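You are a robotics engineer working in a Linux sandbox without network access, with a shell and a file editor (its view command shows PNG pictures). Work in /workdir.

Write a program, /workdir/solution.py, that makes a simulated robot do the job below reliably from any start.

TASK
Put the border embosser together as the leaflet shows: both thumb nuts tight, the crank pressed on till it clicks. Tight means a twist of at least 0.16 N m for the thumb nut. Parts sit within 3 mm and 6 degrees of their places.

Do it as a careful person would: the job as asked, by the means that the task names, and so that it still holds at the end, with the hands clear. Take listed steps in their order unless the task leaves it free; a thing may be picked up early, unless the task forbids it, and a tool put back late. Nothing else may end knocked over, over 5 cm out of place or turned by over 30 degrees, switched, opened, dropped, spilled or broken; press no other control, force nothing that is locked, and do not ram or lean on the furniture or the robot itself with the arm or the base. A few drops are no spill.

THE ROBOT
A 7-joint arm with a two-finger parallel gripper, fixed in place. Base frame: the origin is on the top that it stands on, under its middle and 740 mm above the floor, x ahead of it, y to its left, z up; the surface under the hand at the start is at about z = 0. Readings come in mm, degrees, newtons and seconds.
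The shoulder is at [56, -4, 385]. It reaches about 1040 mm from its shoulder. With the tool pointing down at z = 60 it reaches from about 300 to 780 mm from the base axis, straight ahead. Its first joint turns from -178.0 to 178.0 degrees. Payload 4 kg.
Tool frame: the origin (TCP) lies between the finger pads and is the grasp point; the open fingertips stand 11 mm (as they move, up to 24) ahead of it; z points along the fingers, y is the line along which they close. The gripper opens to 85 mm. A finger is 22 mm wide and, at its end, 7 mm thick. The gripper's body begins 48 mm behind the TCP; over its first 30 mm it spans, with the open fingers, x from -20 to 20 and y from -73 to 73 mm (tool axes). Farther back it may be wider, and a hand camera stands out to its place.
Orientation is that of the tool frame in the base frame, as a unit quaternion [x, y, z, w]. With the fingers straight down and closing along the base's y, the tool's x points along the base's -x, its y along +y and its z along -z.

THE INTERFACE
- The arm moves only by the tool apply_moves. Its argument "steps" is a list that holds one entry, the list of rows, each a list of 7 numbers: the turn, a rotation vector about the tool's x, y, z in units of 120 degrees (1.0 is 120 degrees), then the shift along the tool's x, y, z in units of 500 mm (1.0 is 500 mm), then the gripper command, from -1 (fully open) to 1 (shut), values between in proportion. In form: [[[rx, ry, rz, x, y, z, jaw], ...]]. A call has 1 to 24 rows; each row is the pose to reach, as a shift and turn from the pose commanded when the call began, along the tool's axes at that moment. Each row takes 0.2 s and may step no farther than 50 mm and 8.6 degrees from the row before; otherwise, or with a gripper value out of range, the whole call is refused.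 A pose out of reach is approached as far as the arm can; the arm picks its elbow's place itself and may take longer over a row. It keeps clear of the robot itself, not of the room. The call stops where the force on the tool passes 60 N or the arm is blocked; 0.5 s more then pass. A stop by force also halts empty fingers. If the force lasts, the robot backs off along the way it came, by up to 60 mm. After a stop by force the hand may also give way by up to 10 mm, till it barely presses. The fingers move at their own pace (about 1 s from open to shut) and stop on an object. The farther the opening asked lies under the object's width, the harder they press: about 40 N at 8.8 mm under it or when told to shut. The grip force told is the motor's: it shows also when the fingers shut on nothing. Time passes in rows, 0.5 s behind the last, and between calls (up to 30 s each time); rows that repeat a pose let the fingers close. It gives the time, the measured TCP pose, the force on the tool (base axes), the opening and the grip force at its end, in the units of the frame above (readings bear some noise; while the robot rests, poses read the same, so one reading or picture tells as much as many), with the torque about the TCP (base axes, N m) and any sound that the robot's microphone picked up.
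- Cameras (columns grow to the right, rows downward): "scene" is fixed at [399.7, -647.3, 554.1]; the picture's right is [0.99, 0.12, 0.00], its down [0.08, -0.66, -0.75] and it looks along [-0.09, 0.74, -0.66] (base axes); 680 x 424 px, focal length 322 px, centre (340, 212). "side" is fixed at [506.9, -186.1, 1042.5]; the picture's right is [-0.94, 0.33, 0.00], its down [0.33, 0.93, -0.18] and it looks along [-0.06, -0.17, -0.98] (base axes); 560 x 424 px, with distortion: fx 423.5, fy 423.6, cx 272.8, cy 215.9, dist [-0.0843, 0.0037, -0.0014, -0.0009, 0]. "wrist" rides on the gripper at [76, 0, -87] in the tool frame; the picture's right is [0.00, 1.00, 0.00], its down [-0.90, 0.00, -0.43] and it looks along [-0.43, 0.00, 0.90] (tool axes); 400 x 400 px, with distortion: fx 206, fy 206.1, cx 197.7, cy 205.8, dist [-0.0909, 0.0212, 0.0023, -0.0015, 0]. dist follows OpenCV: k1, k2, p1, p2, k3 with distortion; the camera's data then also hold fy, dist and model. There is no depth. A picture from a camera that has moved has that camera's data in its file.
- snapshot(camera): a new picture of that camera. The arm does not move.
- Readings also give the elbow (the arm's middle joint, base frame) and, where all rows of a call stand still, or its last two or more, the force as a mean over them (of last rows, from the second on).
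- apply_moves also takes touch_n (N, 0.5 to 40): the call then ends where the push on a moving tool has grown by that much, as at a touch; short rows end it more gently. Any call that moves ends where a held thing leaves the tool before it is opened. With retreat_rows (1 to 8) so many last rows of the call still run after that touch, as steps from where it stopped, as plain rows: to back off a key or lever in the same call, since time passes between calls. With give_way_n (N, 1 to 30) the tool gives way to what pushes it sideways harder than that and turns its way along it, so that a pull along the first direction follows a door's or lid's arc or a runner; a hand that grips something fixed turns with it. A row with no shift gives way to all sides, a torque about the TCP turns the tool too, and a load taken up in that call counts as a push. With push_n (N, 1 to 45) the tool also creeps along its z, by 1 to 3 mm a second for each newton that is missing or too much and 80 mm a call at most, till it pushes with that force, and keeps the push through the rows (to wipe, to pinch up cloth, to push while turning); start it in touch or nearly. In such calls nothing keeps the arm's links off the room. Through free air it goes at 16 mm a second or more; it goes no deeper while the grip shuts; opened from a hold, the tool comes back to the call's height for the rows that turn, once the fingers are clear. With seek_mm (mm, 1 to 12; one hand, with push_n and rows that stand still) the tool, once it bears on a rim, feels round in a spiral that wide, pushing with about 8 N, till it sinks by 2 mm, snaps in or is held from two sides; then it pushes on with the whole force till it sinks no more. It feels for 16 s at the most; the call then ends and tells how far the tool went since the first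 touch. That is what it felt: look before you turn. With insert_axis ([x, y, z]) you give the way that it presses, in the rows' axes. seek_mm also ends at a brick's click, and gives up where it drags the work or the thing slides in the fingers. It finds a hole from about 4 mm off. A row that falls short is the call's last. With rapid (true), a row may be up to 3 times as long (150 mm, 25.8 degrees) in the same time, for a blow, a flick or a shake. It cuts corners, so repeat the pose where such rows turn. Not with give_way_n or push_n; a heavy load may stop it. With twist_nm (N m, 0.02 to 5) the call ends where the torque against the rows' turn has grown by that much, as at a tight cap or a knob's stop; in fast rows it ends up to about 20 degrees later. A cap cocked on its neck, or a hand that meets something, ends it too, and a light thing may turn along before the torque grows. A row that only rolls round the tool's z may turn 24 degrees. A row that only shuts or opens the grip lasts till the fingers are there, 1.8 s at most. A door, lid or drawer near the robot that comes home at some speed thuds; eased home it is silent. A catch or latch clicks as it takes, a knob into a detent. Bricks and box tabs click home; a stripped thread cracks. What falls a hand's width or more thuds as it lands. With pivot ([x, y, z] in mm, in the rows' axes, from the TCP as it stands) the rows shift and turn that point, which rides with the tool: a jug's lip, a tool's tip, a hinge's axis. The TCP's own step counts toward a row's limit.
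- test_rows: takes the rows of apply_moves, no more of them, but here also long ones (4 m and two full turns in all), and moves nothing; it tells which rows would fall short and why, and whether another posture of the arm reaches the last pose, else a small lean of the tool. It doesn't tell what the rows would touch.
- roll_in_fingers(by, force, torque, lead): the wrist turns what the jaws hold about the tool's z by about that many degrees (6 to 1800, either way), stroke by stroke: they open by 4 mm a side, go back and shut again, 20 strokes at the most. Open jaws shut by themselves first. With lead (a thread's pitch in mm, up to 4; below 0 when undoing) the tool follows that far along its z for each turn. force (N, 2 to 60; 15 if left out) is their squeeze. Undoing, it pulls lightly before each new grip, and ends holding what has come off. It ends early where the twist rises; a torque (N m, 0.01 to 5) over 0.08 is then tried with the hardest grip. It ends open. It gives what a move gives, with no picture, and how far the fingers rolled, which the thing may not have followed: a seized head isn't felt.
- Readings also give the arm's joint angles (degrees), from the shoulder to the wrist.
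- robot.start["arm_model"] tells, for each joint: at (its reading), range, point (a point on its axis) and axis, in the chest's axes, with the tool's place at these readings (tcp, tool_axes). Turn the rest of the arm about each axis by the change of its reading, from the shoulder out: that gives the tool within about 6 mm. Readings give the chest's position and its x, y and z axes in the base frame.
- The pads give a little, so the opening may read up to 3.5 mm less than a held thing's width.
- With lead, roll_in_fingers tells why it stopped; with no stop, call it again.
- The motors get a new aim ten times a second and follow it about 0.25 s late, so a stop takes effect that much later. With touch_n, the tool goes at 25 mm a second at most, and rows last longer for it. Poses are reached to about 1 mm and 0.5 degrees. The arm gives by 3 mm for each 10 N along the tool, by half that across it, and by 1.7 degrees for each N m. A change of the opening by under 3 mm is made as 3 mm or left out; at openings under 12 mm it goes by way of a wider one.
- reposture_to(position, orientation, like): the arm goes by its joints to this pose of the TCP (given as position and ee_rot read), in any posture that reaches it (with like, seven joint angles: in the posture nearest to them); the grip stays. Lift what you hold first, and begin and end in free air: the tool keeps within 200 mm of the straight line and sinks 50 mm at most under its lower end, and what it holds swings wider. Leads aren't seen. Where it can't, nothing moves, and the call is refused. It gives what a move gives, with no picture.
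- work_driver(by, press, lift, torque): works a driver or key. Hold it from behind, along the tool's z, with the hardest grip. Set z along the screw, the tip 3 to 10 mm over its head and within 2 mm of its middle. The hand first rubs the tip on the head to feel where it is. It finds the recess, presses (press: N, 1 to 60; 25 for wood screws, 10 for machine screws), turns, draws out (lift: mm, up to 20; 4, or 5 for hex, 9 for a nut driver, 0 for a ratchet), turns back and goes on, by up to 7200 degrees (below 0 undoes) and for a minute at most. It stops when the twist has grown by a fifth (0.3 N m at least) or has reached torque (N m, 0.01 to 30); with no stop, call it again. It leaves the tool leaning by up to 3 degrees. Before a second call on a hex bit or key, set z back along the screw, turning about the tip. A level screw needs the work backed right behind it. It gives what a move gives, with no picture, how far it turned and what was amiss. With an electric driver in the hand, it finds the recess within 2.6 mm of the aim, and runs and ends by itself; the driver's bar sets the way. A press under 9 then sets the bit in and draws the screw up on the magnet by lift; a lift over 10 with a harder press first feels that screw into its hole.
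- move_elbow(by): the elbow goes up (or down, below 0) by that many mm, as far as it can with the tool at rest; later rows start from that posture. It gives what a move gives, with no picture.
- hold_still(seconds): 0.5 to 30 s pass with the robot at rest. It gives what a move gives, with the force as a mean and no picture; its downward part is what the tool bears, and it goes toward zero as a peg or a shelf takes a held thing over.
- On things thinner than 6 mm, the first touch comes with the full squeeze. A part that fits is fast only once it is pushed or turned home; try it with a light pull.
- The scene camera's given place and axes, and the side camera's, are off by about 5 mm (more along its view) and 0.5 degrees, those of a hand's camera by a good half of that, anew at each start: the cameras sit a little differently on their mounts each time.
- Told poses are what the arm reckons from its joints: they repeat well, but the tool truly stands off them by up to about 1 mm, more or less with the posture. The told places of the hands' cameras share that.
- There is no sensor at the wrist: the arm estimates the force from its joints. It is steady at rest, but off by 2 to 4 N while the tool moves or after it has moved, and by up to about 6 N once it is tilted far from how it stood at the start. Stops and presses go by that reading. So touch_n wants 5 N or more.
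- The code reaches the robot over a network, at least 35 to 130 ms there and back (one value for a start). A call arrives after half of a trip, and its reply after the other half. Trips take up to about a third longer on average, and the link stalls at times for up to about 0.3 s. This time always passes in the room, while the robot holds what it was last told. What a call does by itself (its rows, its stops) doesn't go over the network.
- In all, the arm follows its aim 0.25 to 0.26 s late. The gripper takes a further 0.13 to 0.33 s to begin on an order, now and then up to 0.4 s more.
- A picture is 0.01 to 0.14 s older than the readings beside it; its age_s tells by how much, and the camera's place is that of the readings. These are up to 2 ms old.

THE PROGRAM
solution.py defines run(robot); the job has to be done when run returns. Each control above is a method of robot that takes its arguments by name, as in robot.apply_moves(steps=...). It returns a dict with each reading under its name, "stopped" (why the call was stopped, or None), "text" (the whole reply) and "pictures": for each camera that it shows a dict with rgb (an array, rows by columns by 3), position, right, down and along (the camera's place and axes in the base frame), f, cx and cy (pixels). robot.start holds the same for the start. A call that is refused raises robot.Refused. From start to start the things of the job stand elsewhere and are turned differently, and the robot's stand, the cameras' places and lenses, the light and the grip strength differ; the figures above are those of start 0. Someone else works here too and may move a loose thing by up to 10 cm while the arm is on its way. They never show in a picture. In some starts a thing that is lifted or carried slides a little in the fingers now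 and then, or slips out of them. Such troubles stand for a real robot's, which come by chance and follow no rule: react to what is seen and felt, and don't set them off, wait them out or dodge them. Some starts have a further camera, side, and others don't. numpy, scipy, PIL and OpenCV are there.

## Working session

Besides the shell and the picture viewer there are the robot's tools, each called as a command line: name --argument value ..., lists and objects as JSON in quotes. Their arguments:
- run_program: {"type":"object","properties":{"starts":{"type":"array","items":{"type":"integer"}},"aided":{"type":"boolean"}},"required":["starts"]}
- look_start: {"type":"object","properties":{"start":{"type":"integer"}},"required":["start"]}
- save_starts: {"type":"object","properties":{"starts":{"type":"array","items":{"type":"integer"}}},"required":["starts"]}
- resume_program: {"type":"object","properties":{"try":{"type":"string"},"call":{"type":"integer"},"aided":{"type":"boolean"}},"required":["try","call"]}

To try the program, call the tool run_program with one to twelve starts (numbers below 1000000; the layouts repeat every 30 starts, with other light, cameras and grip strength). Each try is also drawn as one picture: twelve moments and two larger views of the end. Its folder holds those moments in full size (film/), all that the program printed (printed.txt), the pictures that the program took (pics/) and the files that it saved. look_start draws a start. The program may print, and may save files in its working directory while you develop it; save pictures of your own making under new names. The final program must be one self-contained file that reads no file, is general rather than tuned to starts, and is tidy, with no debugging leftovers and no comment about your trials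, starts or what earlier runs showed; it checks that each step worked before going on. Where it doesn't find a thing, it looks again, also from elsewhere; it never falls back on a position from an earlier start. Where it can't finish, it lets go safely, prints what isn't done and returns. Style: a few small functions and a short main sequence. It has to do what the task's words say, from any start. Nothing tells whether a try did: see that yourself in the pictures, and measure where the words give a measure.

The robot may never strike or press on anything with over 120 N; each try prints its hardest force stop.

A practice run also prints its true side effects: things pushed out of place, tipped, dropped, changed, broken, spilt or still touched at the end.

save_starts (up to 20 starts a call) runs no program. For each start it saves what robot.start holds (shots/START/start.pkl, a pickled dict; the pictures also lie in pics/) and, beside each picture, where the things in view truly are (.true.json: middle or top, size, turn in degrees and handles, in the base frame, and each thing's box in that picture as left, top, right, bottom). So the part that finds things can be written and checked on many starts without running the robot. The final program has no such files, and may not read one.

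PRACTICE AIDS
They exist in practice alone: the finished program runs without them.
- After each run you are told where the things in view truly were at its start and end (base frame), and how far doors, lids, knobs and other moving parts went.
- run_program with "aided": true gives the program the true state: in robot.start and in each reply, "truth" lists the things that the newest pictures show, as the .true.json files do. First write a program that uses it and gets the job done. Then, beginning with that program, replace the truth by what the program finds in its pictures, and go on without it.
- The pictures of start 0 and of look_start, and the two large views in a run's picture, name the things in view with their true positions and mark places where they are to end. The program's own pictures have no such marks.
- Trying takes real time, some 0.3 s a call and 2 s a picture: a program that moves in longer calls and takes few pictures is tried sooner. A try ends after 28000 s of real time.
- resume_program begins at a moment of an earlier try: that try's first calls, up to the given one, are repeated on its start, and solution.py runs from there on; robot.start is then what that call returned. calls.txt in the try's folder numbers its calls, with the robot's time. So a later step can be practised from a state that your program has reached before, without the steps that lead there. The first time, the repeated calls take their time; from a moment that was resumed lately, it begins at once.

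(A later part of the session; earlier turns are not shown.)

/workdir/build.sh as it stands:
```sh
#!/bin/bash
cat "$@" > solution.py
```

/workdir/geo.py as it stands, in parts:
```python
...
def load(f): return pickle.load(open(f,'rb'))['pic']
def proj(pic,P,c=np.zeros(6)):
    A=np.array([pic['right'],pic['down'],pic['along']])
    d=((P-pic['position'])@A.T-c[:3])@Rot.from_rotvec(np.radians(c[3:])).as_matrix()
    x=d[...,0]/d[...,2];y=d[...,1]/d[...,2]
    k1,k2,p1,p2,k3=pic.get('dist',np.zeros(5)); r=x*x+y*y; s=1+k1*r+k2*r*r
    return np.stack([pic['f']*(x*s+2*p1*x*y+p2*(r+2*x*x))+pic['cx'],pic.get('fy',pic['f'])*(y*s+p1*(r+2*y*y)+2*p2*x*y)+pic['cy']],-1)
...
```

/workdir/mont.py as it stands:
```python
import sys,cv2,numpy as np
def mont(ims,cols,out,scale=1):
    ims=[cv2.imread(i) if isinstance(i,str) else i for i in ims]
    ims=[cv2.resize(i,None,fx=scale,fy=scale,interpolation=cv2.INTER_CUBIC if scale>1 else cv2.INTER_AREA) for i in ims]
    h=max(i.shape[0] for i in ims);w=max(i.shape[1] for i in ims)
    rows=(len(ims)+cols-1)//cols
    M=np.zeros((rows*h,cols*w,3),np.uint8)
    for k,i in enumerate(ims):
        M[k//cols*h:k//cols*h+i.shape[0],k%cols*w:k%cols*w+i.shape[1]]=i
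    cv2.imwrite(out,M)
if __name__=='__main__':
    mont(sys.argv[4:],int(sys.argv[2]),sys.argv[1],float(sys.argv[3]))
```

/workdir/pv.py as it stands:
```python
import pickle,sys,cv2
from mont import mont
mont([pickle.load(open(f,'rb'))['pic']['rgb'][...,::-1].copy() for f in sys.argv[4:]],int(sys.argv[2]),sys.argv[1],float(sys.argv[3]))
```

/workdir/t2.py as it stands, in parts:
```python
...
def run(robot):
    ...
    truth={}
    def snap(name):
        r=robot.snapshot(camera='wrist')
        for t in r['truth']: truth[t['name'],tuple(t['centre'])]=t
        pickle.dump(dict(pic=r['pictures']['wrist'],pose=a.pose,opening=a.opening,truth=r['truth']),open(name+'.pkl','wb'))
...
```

run_program --starts '[10,17]' --aided true

```text
start 10: the program ran to its end; ended at 69 s after 80 calls; force stops 0; side effects: none; picture: runs/008_start10/film.png
truly, at the start (base frame, mm): bronze bush middle [289.0, 306.0, 16.0], turned 169.0 degrees; bronze bush middle [363.0, 375.0, 16.0], turned -82.0 degrees; bronze bush middle [577.0, 274.0, 16.0], turned 95.0 degrees; bronze bush middle [471.0, 465.0, 8.0], turned -172.0 degrees; brass pattern roller middle [287.0, 184.0, 51.0], turned -119.0 degrees; rubber roller middle [570.0, 146.0, 42.0], turned -45.0 degrees; strip guide middle [680.0, 190.0, 34.0], turned 160.0 degrees; spacer sleeve middle [675.0, 270.0, 31.0], turned 180.0 degrees; strip guide middle [170.0, 190.0, 34.0], turned -160.0 degrees; spacer sleeve middle [175.0, 270.0, 31.0], turned 180.0 degrees; bridge plate middle [425.0, 332.0, 22.0], turned 180.0 degrees; thumb nut middle [744.0, 240.0, 15.0], turned 164.0 degrees; thumb nut middle [339.0, 426.0, 15.0], turned 90.0 degrees; hand crank middle [559.0, 434.0, 16.0], turned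 33.0 degrees; border embosser board middle [425.0, 280.0, 13.0], turned 180.0 degrees; embosser base middle [425.0, 230.0, 50.0], turned 180.0 degrees
truly, at the end (base frame, mm): bronze bush middle [289.0, 306.0, 16.0], turned 169.0 degrees; bronze bush middle [363.0, 375.0, 16.0], turned -82.0 degrees; bronze bush middle [577.0, 274.0, 16.0], turned 95.0 degrees; bronze bush middle [471.0, 465.0, 8.0], turned -172.0 degrees; brass pattern roller middle [287.0, 184.0, 51.0], turned -119.0 degrees; rubber roller middle [570.0, 146.0, 42.0], turned -45.0 degrees; strip guide middle [680.0, 190.0, 34.0], turned 160.0 degrees; spacer sleeve middle [675.0, 270.0, 31.0], turned 180.0 degrees; strip guide middle [170.0, 190.0, 34.0], turned -160.0 degrees; spacer sleeve middle [175.0, 270.0, 31.0], turned 180.0 degrees; bridge plate middle [425.0, 332.0, 22.0], turned 180.0 degrees; thumb nut middle [744.0, 240.0, 15.0], turned 164.0 degrees; thumb nut middle [339.0, 426.0, 15.0], turned 90.0 degrees; hand crank middle [559.0, 434.0, 16.0], turned 33.0 degrees; border embosser board middle [425.0, 280.0, 13.0], turned 180.0 degrees; embosser base middle [425.0, 230.0, 50.0], turned 180.0 degrees

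start 17: the program ran to its end; ended at 73 s after 86 calls; force stops 0; side effects: none; picture: runs/008_start17/film.png
truly, at the start (base frame, mm): bronze bush middle [740.0, 422.0, 16.0], turned -130.0 degrees; bronze bush middle [358.0, 491.0, 10.0], turned -167.0 degrees; bronze bush middle [694.0, 398.0, 16.0], turned 91.0 degrees; bronze bush middle [316.0, 297.0, 16.0], turned -158.0 degrees; brass pattern roller middle [601.0, 184.0, 51.0], turned 60.0 degrees; rubber roller middle [430.0, 200.0, 42.0], turned 124.0 degrees; strip guide middle [680.0, 240.0, 34.0], turned 160.0 degrees; spacer sleeve middle [675.0, 320.0, 31.0], turned 180.0 degrees; strip guide middle [170.0, 240.0, 34.0], turned -160.0 degrees; spacer sleeve middle [175.0, 320.0, 31.0], turned 180.0 degrees; bridge plate middle [425.0, 382.0, 22.0], turned 180.0 degrees; thumb nut middle [710.0, 487.0, 11.0], turned 149.0 degrees; thumb nut middle [269.0, 314.0, 15.0], turned -160.0 degrees; hand crank middle [597.0, 437.0, 17.0], turned 176.0 degrees; border embosser board middle [425.0, 330.0, 13.0], turned 180.0 degrees; embosser base middle [425.0, 280.0, 50.0], turned 180.0 degrees
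truly, at the end (base frame, mm): bronze bush middle [740.0, 422.0, 16.0], turned -130.0 degrees; bronze bush middle [358.0, 491.0, 10.0], turned -167.0 degrees; bronze bush middle [694.0, 398.0, 16.0], turned 91.0 degrees; bronze bush middle [316.0, 297.0, 16.0], turned -158.0 degrees; brass pattern roller middle [601.0, 184.0, 51.0], turned 60.0 degrees; rubber roller middle [430.0, 200.0, 42.0], turned 124.0 degrees; strip guide middle [680.0, 240.0, 34.0], turned 160.0 degrees; spacer sleeve middle [675.0, 320.0, 31.0], turned 180.0 degrees; strip guide middle [170.0, 240.0, 34.0], turned -160.0 degrees; spacer sleeve middle [175.0, 320.0, 31.0], turned 180.0 degrees; bridge plate middle [425.0, 382.0, 22.0], turned 180.0 degrees; thumb nut middle [710.0, 487.0, 11.0], turned 149.0 degrees; thumb nut middle [269.0, 314.0, 15.0], turned -160.0 degrees; hand crank middle [597.0, 437.0, 17.0], turned 176.0 degrees; border embosser board middle [425.0, 330.0, 13.0], turned 180.0 degrees; embosser base middle [425.0, 280.0, 50.0], turned 180.0 degrees
```

```bash
cd /workdir; R=$(ls -d runs/*start10 | tail -1); cut -c1-500 $R/log.txt | sed 's/ F \[.*\] None \[\]//'; grep -A1 -E 'TEST|real|unre' runs/008_start17/log.txt | cut -c1-300
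```

```text
TEST hi0 {'stopped': None, 'text': 'every row is in reach', 'every row is in reach': ''}
hi0 t 4.2 pos [635.3, 230.7, 309.6] J [ 27  48  14  52 -11  82  74]
hi1 t 6.3 pos [423.4, 228.8, 308.8] J [42 22 14 99 -6 60 64]
hi2 t 8.6 pos [216.0, 230.8, 309.9] J [ 60   3   4 123   0  54  34]
cal0 t 15.5 pos [425.1, 254.5, 124.4] J [ 52  43  26 107 -30  36 -73]
cal1 t 19.2 pos [424.7, 254.9, 124.9] J [ 35  38   0 120   4  10  -4]
cal2 t 23.0 pos [425.7, 255.1, 125.3] J [ 16  46 -29 105  34  38  69]
lo0 t 25.5 pos [203.8, 230.4, 150.9] J [ 47  27 -14 138  21  17  10]
lo1 t 27.2 pos [205.7, 350.9, 150.2] J [ 56  35 -15 118  18  30   6]
lo2 t 30.2 pos [645.5, 350.0, 150.4] J [ 25  67 -19  42  18  73  52]
lo3 t 31.8 pos [644.8, 230.8, 152.1] J [ 13  59 -20  62  19  62  58]
near0_0 t 34.9 pos [240.7, 318.2, 116.2] J [ 57  38  -5 121   9  22 -16]
near0_1 t 36.4 pos [314.0, 262.0, 116.9] J [ 40  38  -8 122  12  21  -4]
near1_0 t 39.4 pos [422.8, 481.4, 63.1] J [50 62 -7 70  8 48 -9]
near1_1 t 40.9 pos [490.7, 420.3, 63.2] J [41 62 -7 71  9 48 -2]
near2_0 t 44.0 pos [242.9, 217.6, 120.2] J [ 42  33 -10 137  27  11  13]
near2_1 t 45.7 pos [332.5, 219.4, 119.9] J [ 26  37 -16 124  27  22  25]
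near3_0 t 48.1 pos [525.8, 181.3, 120.2] J [  8  49 -22  94  26  42  48]
near3_1 t 49.4 pos [614.1, 181.7, 120.2] J [  6  57 -24  75  25  53  55]
near4_0 t 53.5 pos [648.1, 227.2, 86.0] J [19 63 -6 63  6 54 -8]
near4_1 t 55.0 pos [674.5, 141.4, 85.8] J [10 63 -6 63  7 54  0]
near5_0 t 57.2 pos [640.2, 304.7, 88.4] J [25 66 -6 55  7 59 -8]
near5_1 t 59.1 pos [673.7, 219.5, 82.1] J [17 66 -7 55  7 59  1]
near6_0 t 61.1 pos [712.4, 276.7, 89.5] J [22 76 -5 31  6 73 -5]
near6_1 t 63.6 pos [737.7, 189.8, 80.4] J [14 76 -6 33  6 71  2]
near7_0 t 67.0 pos [514.5, 456.0, 62.5] J [42 67 -8 58  9 55 -9]
near7_1 t 68.6 pos [572.7, 386.5, 62.6] J [33 67 -9 59 10 55 -1]
real 50.79774284362793
TEST hi0 {'stopped': None, 'text': 'every row is in reach', 'every row is in reach': ''}
hi0 t 4.3 pos [214.5, 279.8, 310.2] J [ 68   8   9 117  -2  55  31] F [0.6, 0.2, 0.0] None []
--
real 53.9634747505188
```

```bash
cd /workdir; sed -i "s/    def snap(name):/    def snap(name):\n        p0=a.pose; a.read(robot.hold_still(seconds=0.5)); print('   settle',(a.pose-p0)[:3,3].round(1))/" t2.py; ./build.sh src/a_head.py src/b_shape.py src/e_arm.py t2.py
```

```text
(no output)
```

run_program --starts '[2,6,9,11,12,13,15,21]' --aided true

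```text
start 2: the program ran to its end; ended at 96 s after 100 calls; force stops 0; side effects: none; picture: runs/009_start2/film.png
truly, at the start (base frame, mm): bronze bush middle [267.0, 369.0, 16.0], turned -68.0 degrees; bronze bush middle [307.0, 385.0, 16.0], turned 100.0 degrees; bronze bush middle [544.0, 332.0, 16.0], turned -166.0 degrees; bronze bush middle [393.0, 372.0, 16.0], turned -93.0 degrees; brass pattern roller middle [660.0, 72.0, 43.0], turned -59.0 degrees; rubber roller middle [452.0, 145.0, 42.0], turned 77.0 degrees; strip guide middle [680.0, 190.0, 34.0], turned 160.0 degrees; spacer sleeve middle [675.0, 270.0, 31.0], turned 180.0 degrees; strip guide middle [170.0, 190.0, 34.0], turned -160.0 degrees; spacer sleeve middle [175.0, 270.0, 31.0], turned 180.0 degrees; bridge plate middle [425.0, 332.0, 22.0], turned 180.0 degrees; thumb nut middle [741.0, 141.0, 15.0], turned -52.0 degrees; thumb nut middle [311.0, 241.0, 15.0], turned -127.0 degrees; hand crank middle [542.0, 438.0, 13.0], turned -75.0 degrees; border embosser leaflet middle [373.0, -44.0, 133.0], turned 180.0 degrees; embosser base middle [425.0, 230.0, 50.0], turned 180.0 degrees
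truly, at the end (base frame, mm): bronze bush middle [267.0, 369.0, 16.0], turned -68.0 degrees; bronze bush middle [307.0, 385.0, 16.0], turned 100.0 degrees; bronze bush middle [544.0, 332.0, 16.0], turned -166.0 degrees; bronze bush middle [393.0, 372.0, 16.0], turned -93.0 degrees; brass pattern roller middle [660.0, 72.0, 43.0], turned -59.0 degrees; rubber roller middle [452.0, 145.0, 42.0], turned 77.0 degrees; strip guide middle [680.0, 190.0, 34.0], turned 160.0 degrees; spacer sleeve middle [675.0, 270.0, 31.0], turned 180.0 degrees; strip guide middle [170.0, 190.0, 34.0], turned -160.0 degrees; spacer sleeve middle [175.0, 270.0, 31.0], turned 180.0 degrees; bridge plate middle [425.0, 332.0, 22.0], turned 180.0 degrees; thumb nut middle [741.0, 141.0, 15.0], turned -52.0 degrees; thumb nut middle [311.0, 241.0, 15.0], turned -127.0 degrees; hand crank middle [542.0, 438.0, 13.0], turned -75.0 degrees; border embosser board middle [425.0, 280.0, 13.0], turned 180.0 degrees; embosser base middle [425.0, 230.0, 50.0], turned 180.0 degrees

start 6: the program ran to its end; ended at 103 s after 107 calls; force stops 0; side effects: none; picture: runs/009_start6/film.png
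truly, at the start (base frame, mm): bronze bush middle [519.0, 245.0, 10.0], turned 155.0 degrees; bronze bush middle [386.0, 98.0, 16.0], turned 97.0 degrees; bronze bush middle [590.0, -27.0, 16.0], turned -126.0 degrees; bronze bush middle [404.0, 281.0, 16.0], turned -116.0 degrees; brass pattern roller middle [517.0, -148.0, 51.0], turned 155.0 degrees; rubber roller middle [325.0, 77.0, 43.0], turned -84.0 degrees; strip guide middle [615.0, -205.0, 34.0], turned 115.0 degrees; spacer sleeve middle [668.0, -145.0, 31.0], turned 135.0 degrees; strip guide middle [254.0, 156.0, 34.0], turned 155.0 degrees; spacer sleeve middle [315.0, 209.0, 31.0], turned 135.0 degrees; bridge plate middle [535.0, 76.0, 22.0], turned 135.0 degrees; thumb nut middle [532.0, 190.0, 15.0], turned -143.0 degrees; thumb nut middle [462.0, 218.0, 15.0], turned -122.0 degrees; hand crank middle [334.0, 308.0, 17.0], turned 51.0 degrees; embosser base middle [463.0, 4.0, 50.0], turned 135.0 degrees; border embosser board middle [498.0, 39.0, 13.0], turned 135.0 degrees
truly, at the end (base frame, mm): bronze bush middle [519.0, 245.0, 10.0], turned 155.0 degrees; bronze bush middle [386.0, 98.0, 16.0], turned 97.0 degrees; bronze bush middle [590.0, -27.0, 16.0], turned -126.0 degrees; bronze bush middle [404.0, 281.0, 16.0], turned -116.0 degrees; brass pattern roller middle [517.0, -148.0, 51.0], turned 155.0 degrees; rubber roller middle [325.0, 77.0, 43.0], turned -84.0 degrees; strip guide middle [615.0, -205.0, 34.0], turned 115.0 degrees; spacer sleeve middle [668.0, -145.0, 31.0], turned 135.0 degrees; strip guide middle [254.0, 156.0, 34.0], turned 155.0 degrees; spacer sleeve middle [315.0, 209.0, 31.0], turned 135.0 degrees; bridge plate middle [535.0, 76.0, 22.0], turned 135.0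 degrees; thumb nut middle [532.0, 190.0, 15.0], turned -143.0 degrees; thumb nut middle [462.0, 218.0, 15.0], turned -122.0 degrees; hand crank middle [334.0, 308.0, 17.0], turned 51.0 degrees; border embosser board middle [498.0, 39.0, 13.0], turned 135.0 degrees; embosser base middle [463.0, 4.0, 50.0], turned 135.0 degrees

start 9: the program ran to its end; ended at 105 s after 108 calls; force stops 0; side effects: none; picture: runs/009_start9/film.png
truly, at the start (base frame, mm): bronze bush middle [378.0, -734.0, 16.0], turned -105.0 degrees; bronze bush middle [329.0, -162.0, 16.0], turned 84.0 degrees; bronze bush middle [246.0, -573.0, 16.0], turned -18.0 degrees; bronze bush middle [229.0, -245.0, 16.0], turned -60.0 degrees; brass pattern roller middle [149.0, -601.0, 51.0], turned 59.0 degrees; rubber roller middle [177.0, -298.0, 42.0], turned -118.0 degrees; strip guide middle [190.0, -680.0, 34.0], turned 70.0 degrees; spacer sleeve middle [270.0, -675.0, 31.0], turned 90.0 degrees; strip guide middle [190.0, -170.0, 34.0], turned 110.0 degrees; spacer sleeve middle [270.0, -175.0, 31.0], turned 90.0 degrees; bridge plate middle [332.0, -425.0, 22.0], turned 90.0 degrees; thumb nut middle [436.0, -476.0, 12.0], turned 179.0 degrees; thumb nut middle [407.0, -139.0, 15.0], turned 109.0 degrees; hand crank middle [347.0, -606.0, 17.0], turned 146.0 degrees; embosser base middle [230.0, -425.0, 50.0], turned 90.0 degrees; border embosser board middle [280.0, -425.0, 13.0], turned 90.0 degrees
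truly, at the end (base frame, mm): bronze bush middle [378.0, -734.0, 16.0], turned -105.0 degrees; bronze bush middle [329.0, -162.0, 16.0], turned 84.0 degrees; bronze bush middle [246.0, -573.0, 16.0], turned -18.0 degrees; bronze bush middle [229.0, -245.0, 16.0], turned -60.0 degrees; brass pattern roller middle [149.0, -601.0, 51.0], turned 59.0 degrees; rubber roller middle [177.0, -298.0, 42.0], turned -118.0 degrees; strip guide middle [190.0, -680.0, 34.0], turned 70.0 degrees; spacer sleeve middle [270.0, -675.0, 31.0], turned 90.0 degrees; strip guide middle [190.0, -170.0, 34.0], turned 110.0 degrees; spacer sleeve middle [270.0, -175.0, 31.0], turned 90.0 degrees; bridge plate middle [332.0, -425.0, 22.0], turned 90.0 degrees; thumb nut middle [436.0, -476.0, 12.0], turned 179.0 degrees; thumb nut middle [407.0, -139.0, 15.0], turned 109.0 degrees; hand crank middle [347.0, -606.0, 17.0], turned 146.0 degrees; border embosser board middle [280.0, -425.0, 13.0], turned 90.0 degrees; embosser base middle [230.0, -425.0, 50.0], turned 90.0 degrees

start 11: the program ran to its end; ended at 106 s after 108 calls; force stops 0; side effects: none; picture: runs/009_start11/film.png
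truly, at the start (base frame, mm): bronze bush middle [504.0, 461.0, 16.0], turned -58.0 degrees; bronze bush middle [175.0, 433.0, 16.0], turned 89.0 degrees; bronze bush middle [539.0, 286.0, 16.0], turned -21.0 degrees; bronze bush middle [456.0, 451.0, 16.0], turned 8.0 degrees; brass pattern roller middle [669.0, 246.0, 23.0], turned -81.0 degrees; rubber roller middle [339.0, 198.0, 42.0], turned -164.0 degrees; strip guide middle [822.0, 142.0, 10.0], turned -165.0 degrees; spacer sleeve middle [675.0, 320.0, 31.0], turned 180.0 degrees; strip guide middle [170.0, 240.0, 34.0], turned -160.0 degrees; spacer sleeve middle [175.0, 320.0, 31.0], turned 180.0 degrees; bridge plate middle [425.0, 382.0, 22.0], turned 180.0 degrees; thumb nut middle [288.0, 441.0, 15.0], turned -59.0 degrees; thumb nut middle [136.0, 331.0, 15.0], turned 88.0 degrees; hand crank middle [748.0, 359.0, 17.0], turned 122.0 degrees; border embosser leaflet middle [405.0, 18.0, 133.0], turned -177.0 degrees; embosser base middle [425.0, 280.0, 50.0], turned 180.0 degrees
truly, at the end (base frame, mm): bronze bush middle [504.0, 461.0, 16.0], turned -58.0 degrees; bronze bush middle [175.0, 433.0, 16.0], turned 90.0 degrees; bronze bush middle [539.0, 286.0, 16.0], turned -21.0 degrees; bronze bush middle [412.0, 421.0, 16.0], turned 3.0 degrees; brass pattern roller middle [669.0, 246.0, 23.0], turned -81.0 degrees; rubber roller middle [339.0, 198.0, 42.0], turned -164.0 degrees; strip guide middle [822.0, 142.0, 10.0], turned -165.0 degrees; spacer sleeve middle [675.0, 320.0, 31.0], turned 180.0 degrees; strip guide middle [170.0, 240.0, 34.0], turned -160.0 degrees; spacer sleeve middle [175.0, 320.0, 31.0], turned -180.0 degrees; bridge plate middle [425.0, 382.0, 22.0], turned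 -180.0 degrees; thumb nut middle [288.0, 441.0, 15.0], turned -59.0 degrees; thumb nut middle [136.0, 331.0, 15.0], turned 88.0 degrees; hand crank middle [748.0, 359.0, 17.0], turned 122.0 degrees; embosser base middle [425.0, 280.0, 50.0], turned -180.0 degrees; border embosser board middle [425.0, 330.0, 13.0], turned -180.0 degrees

start 12: the program ran to its end; ended at 84 s after 98 calls; force stops 0; side effects: none; picture: runs/009_start12/film.png
truly, at the start (base frame, mm): bronze bush middle [557.0, 278.0, 16.0], turned 92.0 degrees; bronze bush middle [205.0, 363.0, 16.0], turned -73.0 degrees; bronze bush middle [735.0, 279.0, 16.0], turned 3.0 degrees; bronze bush middle [95.0, 301.0, 16.0], turned -51.0 degrees; brass pattern roller middle [542.0, 127.0, 22.0], turned -17.0 degrees; rubber roller middle [286.0, 189.0, 42.0], turned 162.0 degrees; strip guide middle [680.0, 240.0, 34.0], turned 160.0 degrees; spacer sleeve middle [675.0, 320.0, 31.0], turned -180.0 degrees; strip guide middle [170.0, 240.0, 34.0], turned -160.0 degrees; spacer sleeve middle [175.0, 320.0, 31.0], turned -180.0 degrees; bridge plate middle [425.0, 382.0, 22.0], turned -180.0 degrees; thumb nut middle [334.0, 462.0, 15.0], turned -11.0 degrees; thumb nut middle [546.0, 366.0, 15.0], turned 167.0 degrees; hand crank middle [647.0, 415.0, 17.0], turned -32.0 degrees; border embosser board middle [425.0, 330.0, 13.0], turned -180.0 degrees; embosser base middle [425.0, 280.0, 50.0], turned -180.0 degrees
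truly, at the end (base frame, mm): bronze bush middle [557.0, 278.0, 16.0], turned 92.0 degrees; bronze bush middle [205.0, 363.0, 16.0], turned -73.0 degrees; bronze bush middle [735.0, 279.0, 16.0], turned 3.0 degrees; bronze bush middle [95.0, 301.0, 16.0], turned -51.0 degrees; brass pattern roller middle [542.0, 127.0, 22.0], turned -17.0 degrees; rubber roller middle [286.0, 189.0, 42.0], turned 162.0 degrees; strip guide middle [680.0, 240.0, 34.0], turned 160.0 degrees; spacer sleeve middle [675.0, 320.0, 31.0], turned -180.0 degrees; strip guide middle [170.0, 240.0, 34.0], turned -160.0 degrees; spacer sleeve middle [175.0, 320.0, 31.0], turned -180.0 degrees; bridge plate middle [425.0, 382.0, 22.0], turned -180.0 degrees; thumb nut middle [334.0, 462.0, 15.0], turned -11.0 degrees; thumb nut middle [546.0, 366.0, 15.0], turned 167.0 degrees; hand crank middle [647.0, 415.0, 17.0], turned -32.0 degrees; border embosser board middle [425.0, 330.0, 13.0], turned -180.0 degrees; embosser base middle [425.0, 280.0, 50.0], turned -180.0 degrees

start 13: the program ran to its end; ended at 98 s after 108 calls; force stops 0; side effects: none; picture: runs/009_start13/film.png
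truly, at the start (base frame, mm): bronze bush middle [431.0, 377.0, 16.0], turned 46.0 degrees; bronze bush middle [236.0, 366.0, 16.0], turned -14.0 degrees; bronze bush middle [463.0, 446.0, 11.0], turned -179.0 degrees; bronze bush middle [108.0, 317.0, 16.0], turned 127.0 degrees; brass pattern roller middle [481.0, 144.0, 51.0], turned -130.0 degrees; rubber roller middle [274.0, 161.0, 42.0], turned -33.0 degrees; strip guide middle [680.0, 190.0, 34.0], turned 160.0 degrees; spacer sleeve middle [675.0, 270.0, 31.0], turned 180.0 degrees; strip guide middle [170.0, 190.0, 34.0], turned -160.0 degrees; spacer sleeve middle [175.0, 270.0, 31.0], turned -180.0 degrees; bridge plate middle [425.0, 332.0, 22.0], turned -180.0 degrees; thumb nut middle [643.0, 404.0, 15.0], turned -10.0 degrees; thumb nut middle [300.0, 408.0, 15.0], turned -29.0 degrees; hand crank middle [185.0, 431.0, 13.0], turned -43.0 degrees; border embosser leaflet middle [367.0, -12.0, 133.0], turned 176.0 degrees; embosser base middle [425.0, 230.0, 50.0], turned -180.0 degrees
truly, at the end (base frame, mm): bronze bush middle [431.0, 377.0, 16.0], turned 46.0 degrees; bronze bush middle [236.0, 366.0, 16.0], turned -14.0 degrees; bronze bush middle [463.0, 446.0, 11.0], turned -179.0 degrees; bronze bush middle [108.0, 317.0, 16.0], turned 127.0 degrees; brass pattern roller middle [481.0, 144.0, 51.0], turned -130.0 degrees; rubber roller middle [274.0, 161.0, 42.0], turned -33.0 degrees; strip guide middle [680.0, 190.0, 34.0], turned 160.0 degrees; spacer sleeve middle [675.0, 270.0, 31.0], turned 180.0 degrees; strip guide middle [170.0, 190.0, 34.0], turned -160.0 degrees; spacer sleeve middle [175.0, 270.0, 31.0], turned -180.0 degrees; bridge plate middle [425.0, 332.0, 22.0],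 turned -180.0 degrees; thumb nut middle [643.0, 404.0, 15.0], turned -10.0 degrees; thumb nut middle [300.0, 408.0, 15.0], turned -29.0 degrees; hand crank middle [185.0, 431.0, 13.0], turned -43.0 degrees; border embosser board middle [425.0, 280.0, 13.0], turned -180.0 degrees; embosser base middle [425.0, 230.0, 50.0], turned -180.0 degrees

start 15: the program ran to its end; ended at 97 s after 100 calls; force stops 0; side effects: none; picture: runs/009_start15/film.png
truly, at the start (base frame, mm): bronze bush middle [729.0, 240.0, 16.0], turned -111.0 degrees; bronze bush middle [131.0, 308.0, 16.0], turned 4.0 degrees; bronze bush middle [600.0, 400.0, 16.0], turned -52.0 degrees; bronze bush middle [558.0, 386.0, 16.0], turned 100.0 degrees; brass pattern roller middle [415.0, 132.0, 51.0], turned -177.0 degrees; rubber roller middle [363.0, 89.0, 18.0], turned 17.0 degrees; strip guide middle [680.0, 190.0, 34.0], turned 160.0 degrees; spacer sleeve middle [675.0, 270.0, 31.0], turned 180.0 degrees; strip guide middle [170.0, 190.0, 34.0], turned -160.0 degrees; spacer sleeve middle [175.0, 270.0, 31.0], turned 180.0 degrees; bridge plate middle [425.0, 332.0, 22.0], turned 180.0 degrees; thumb nut middle [541.0, 309.0, 15.0], turned 2.0 degrees; thumb nut middle [285.0, 333.0, 15.0], turned 92.0 degrees; hand crank middle [411.0, 414.0, 17.0], turned -2.0 degrees; border embosser leaflet middle [408.0, -40.0, 133.0], turned 172.0 degrees; embosser base middle [425.0, 230.0, 50.0], turned 180.0 degrees
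truly, at the end (base frame, mm): bronze bush middle [729.0, 240.0, 16.0], turned -111.0 degrees; bronze bush middle [131.0, 308.0, 16.0], turned 4.0 degrees; bronze bush middle [600.0, 400.0, 16.0], turned -52.0 degrees; bronze bush middle [558.0, 386.0, 16.0], turned 100.0 degrees; brass pattern roller middle [415.0, 132.0, 51.0], turned -177.0 degrees; rubber roller middle [363.0, 89.0, 18.0], turned 17.0 degrees; strip guide middle [680.0, 190.0, 34.0], turned 160.0 degrees; spacer sleeve middle [675.0, 270.0, 31.0], turned 180.0 degrees; strip guide middle [170.0, 190.0, 34.0], turned -160.0 degrees; spacer sleeve middle [175.0, 270.0, 31.0], turned 180.0 degrees; bridge plate middle [425.0, 332.0, 22.0], turned 180.0 degrees; thumb nut middle [541.0, 309.0, 15.0], turned 2.0 degrees; thumb nut middle [285.0, 333.0, 15.0], turned 92.0 degrees; hand crank middle [411.0, 414.0, 17.0], turned -2.0 degrees; border embosser board middle [425.0, 280.0, 13.0], turned 180.0 degrees; embosser base middle [425.0, 230.0, 50.0], turned 180.0 degrees

start 21: the program ran to its end; ended at 95 s after 98 calls; force stops 0; side effects: none; picture: runs/009_start21/film.png
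truly, at the start (base frame, mm): bronze bush middle [762.0, 325.0, 16.0], turned -145.0 degrees; bronze bush middle [108.0, 248.0, 16.0], turned -80.0 degrees; bronze bush middle [532.0, 308.0, 16.0], turned 2.0 degrees; bronze bush middle [331.0, 405.0, 16.0], turned -47.0 degrees; brass pattern roller middle [645.0, 143.0, 51.0], turned 65.0 degrees; rubber roller middle [316.0, 186.0, 25.0], turned -128.0 degrees; strip guide middle [680.0, 190.0, 34.0], turned 160.0 degrees; spacer sleeve middle [675.0, 270.0, 31.0], turned 180.0 degrees; strip guide middle [170.0, 190.0, 34.0], turned -160.0 degrees; spacer sleeve middle [175.0, 270.0, 31.0], turned -180.0 degrees; bridge plate middle [425.0, 332.0, 22.0], turned 180.0 degrees; thumb nut middle [730.0, 133.0, 15.0], turned 150.0 degrees; thumb nut middle [241.0, 342.0, 15.0], turned -166.0 degrees; hand crank middle [587.0, 365.0, 17.0], turned 66.0 degrees
truly, at the end (base frame, mm): bronze bush middle [762.0, 325.0, 16.0], turned -145.0 degrees; bronze bush middle [108.0, 248.0, 16.0], turned -80.0 degrees; bronze bush middle [532.0, 308.0, 16.0], turned 2.0 degrees; bronze bush middle [331.0, 405.0, 16.0], turned -47.0 degrees; brass pattern roller middle [645.0, 143.0, 51.0], turned 65.0 degrees; rubber roller middle [316.0, 186.0, 25.0], turned -128.0 degrees; strip guide middle [680.0, 190.0, 34.0], turned 160.0 degrees; spacer sleeve middle [675.0, 270.0, 31.0], turned 180.0 degrees; strip guide middle [170.0, 190.0, 34.0], turned -160.0 degrees; spacer sleeve middle [175.0, 270.0, 31.0], turned -180.0 degrees; bridge plate middle [425.0, 332.0, 22.0], turned 180.0 degrees; thumb nut middle [730.0, 133.0, 15.0], turned 150.0 degrees; thumb nut middle [241.0, 342.0, 15.0], turned -166.0 degrees; hand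 crank middle [587.0, 365.0, 17.0], turned 66.0 degrees; border embosser board middle [425.0, 280.0, 13.0], turned 180.0 degrees; embosser base middle [425.0, 230.0, 50.0], turned 180.0 degrees
```

```bash
cd /workdir; grep -h -E 'TEST [^h]|real|unre|repose|reach,' runs/009_*/log.txt | cut -c1-400;  grep -h settle runs/009_*/log.txt | tr -d '[]' | awk '{m=sqrt($2*$2+$3*$3+$4*$4); if(m>0.8) printf "%.1f ",m; n++} END{print n}'; python3 pv.py v/a.png 5 1 runs/009_start{11,15}/{hi0,hi1,hi2,cal1,lo0}.pkl  runs/009_start{2,12}/{hi0,hi1,hi2,cal1,lo3}.pkl
```

```text
  repose 57 4.7 77.0 [-0. -0. -0.  0.  0. -0. -0.]
real 75.6466133594513
real 64.16430521011353
  repose 53 4.7 77.0 [ 0.  0.  0. -0. -0.  0.  0.]
real 76.84059071540833
  repose 55 3.5 54.0 [-0.  0. -0.  0. -0. -0.  0.]
real 71.29472708702087
  repose 57 4.4 72.0 [-0.  0. -0. -0.  0. -0.  0.]
real 71.12501406669617
real 72.42484903335571
  repose 52 4.9 80.0 [-1.  0. -1. -0.  0. -0. -0.]
real 78.55567264556885
  repose 58 3.7 56.0 [-0. -0. -0.  0. -0. -0.  0.]
real 81.56141757965088
0.9 1.1 1.3 0.9 0.9 1.1 1.2 0.9 0.8 1.0 3.2 3.3 0.9 0.8 1.1 0.9 0.9 1.2 1.1 0.8 1.2 0.8 3.6 0.9 1.2 200
```

View /workdir/v/a.png

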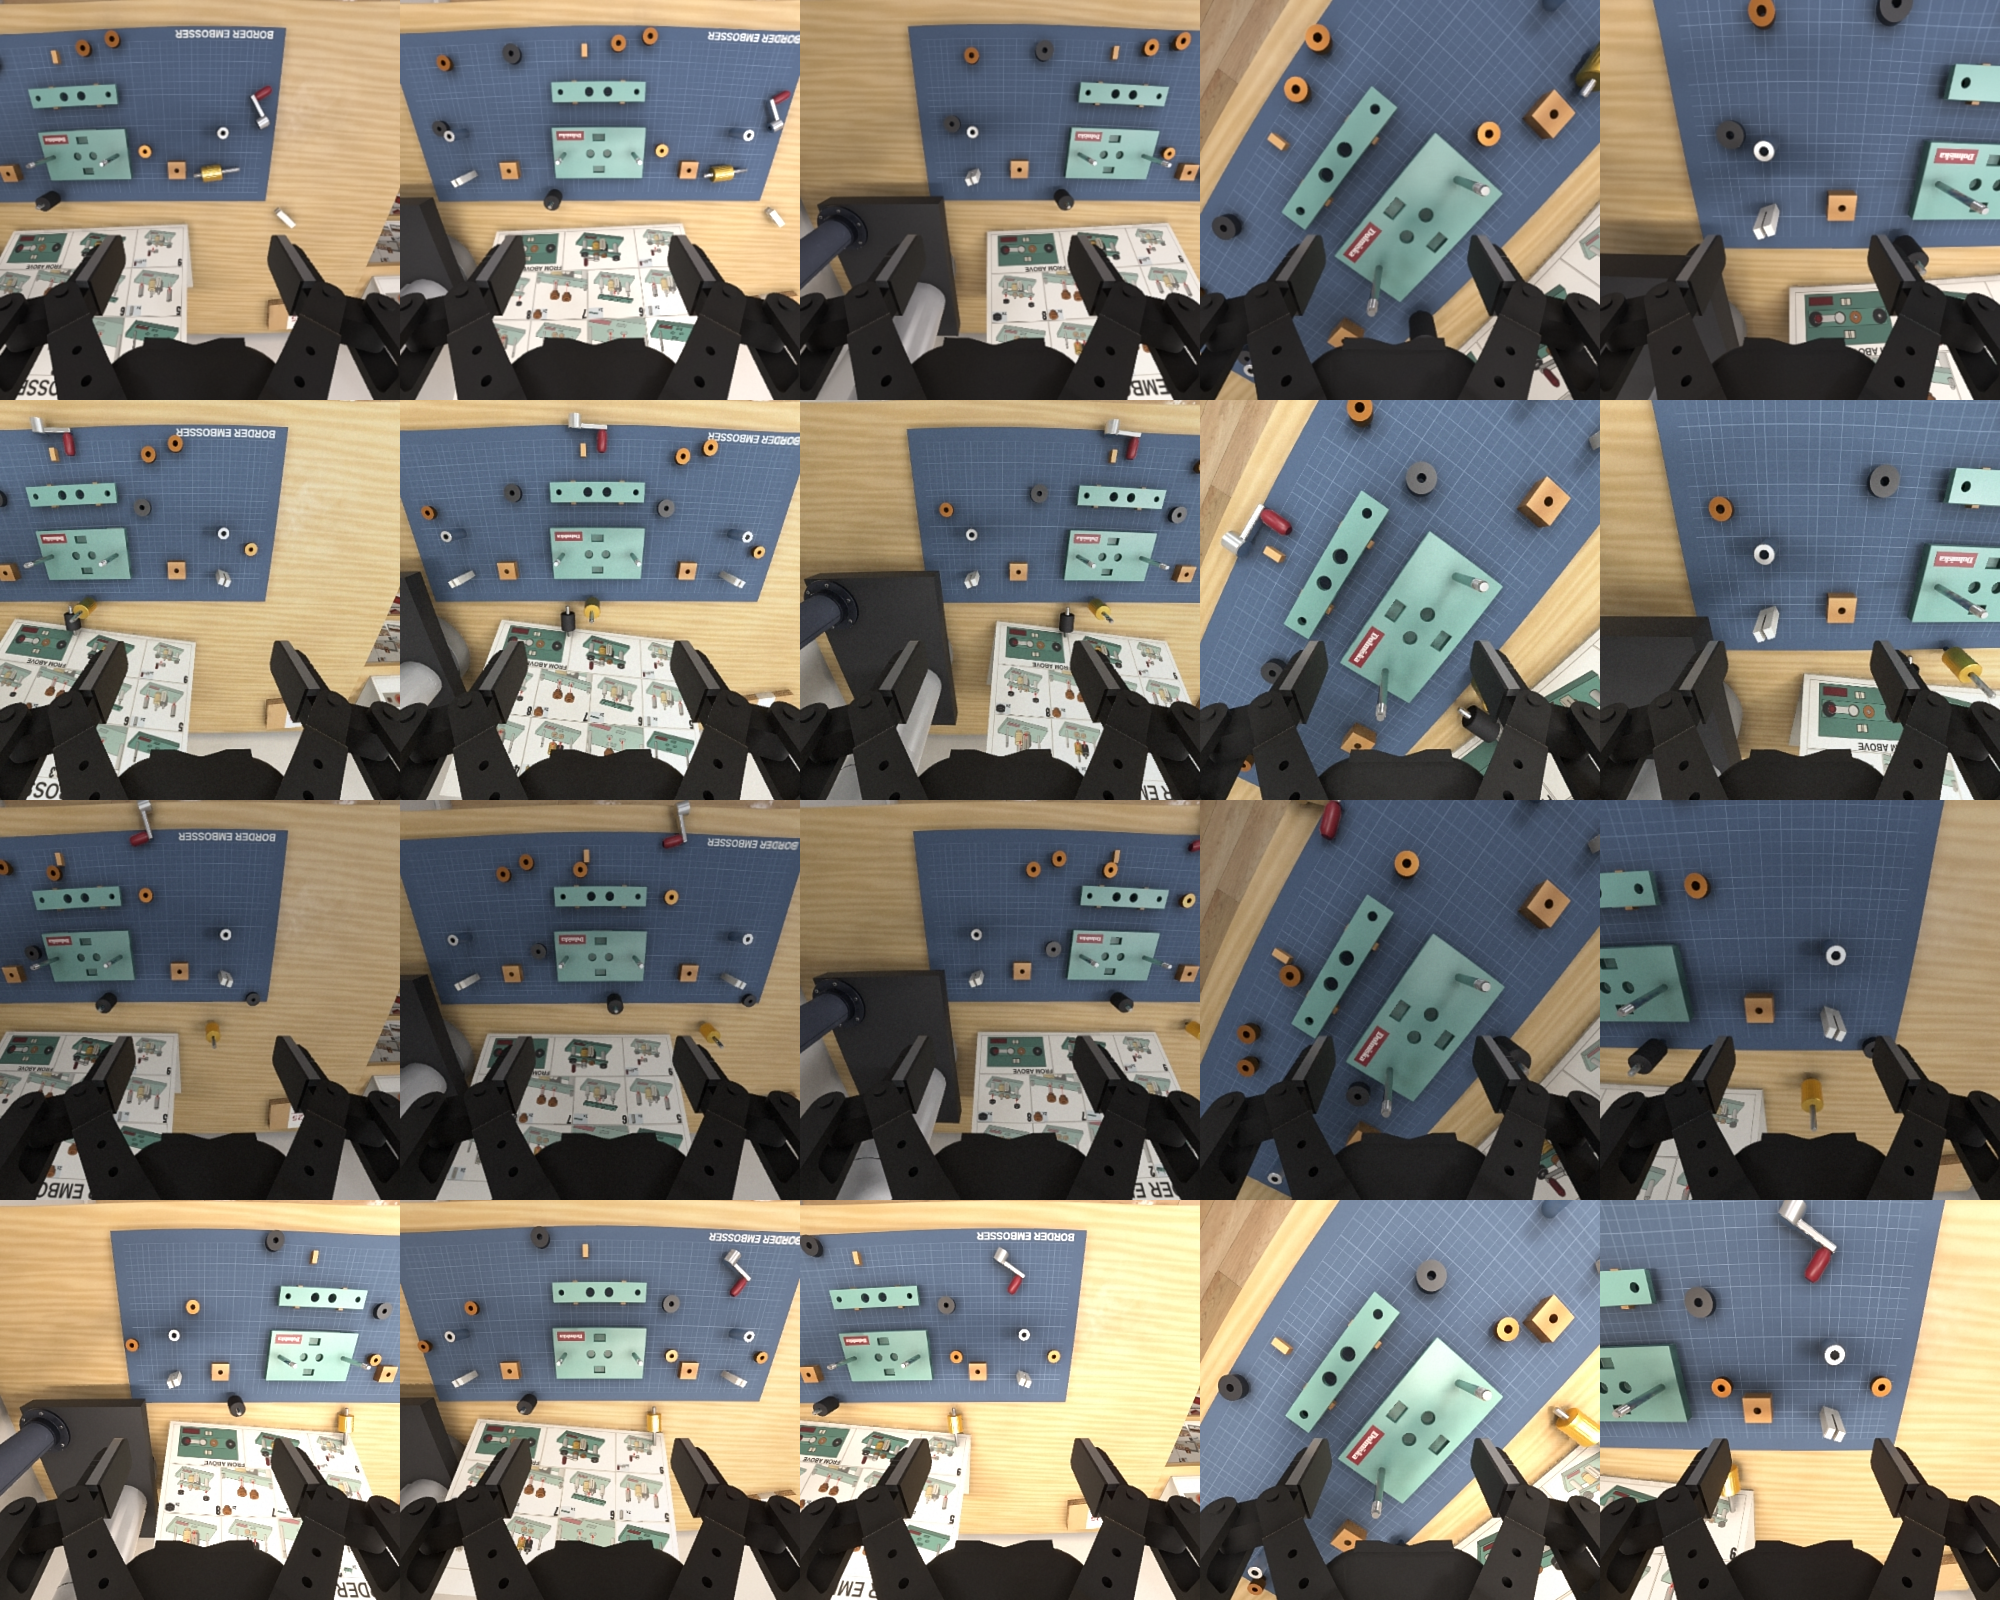

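```bash
cd /workdir
python3 - <<'E'
import pickle,glob,numpy as np,cv2,geo
from mont import mont
O=[]
for f in sorted(glob.glob('runs/00[89]*/near*.tru')):
    t=pickle.load(open(f,'rb'))
    if not(t['tilt'] or t['foot_top_z'][0]<5): continue
    if 'crank' in t['name'] and 'start2/' not in f and 'start10' not in f and 'start13' not in f: continue
    for j in (0,1):
        p=pickle.load(open(f[:-4]+f'_{j}.pkl','rb'))['pic']; q=geo.proj(p,np.array(t['centre'])); h=30 if t['size'][2]<20 else 60; sc=125/h
        im=cv2.warpAffine(p['rgb'][...,::-1],np.array([[sc,0,-sc*(q[0]-h)],[0,sc,-sc*(q[1]-h)]]),(250,250),flags=cv2.INTER_CUBIC)
        cv2.putText(im,f.split('start')[1][:-4]+f" t{t['tilt']}",(2,14),0,.5,(0,255,0)); O.append(im)
mont(O,8,'v/a.png')
E
```

```text
(no output)
```

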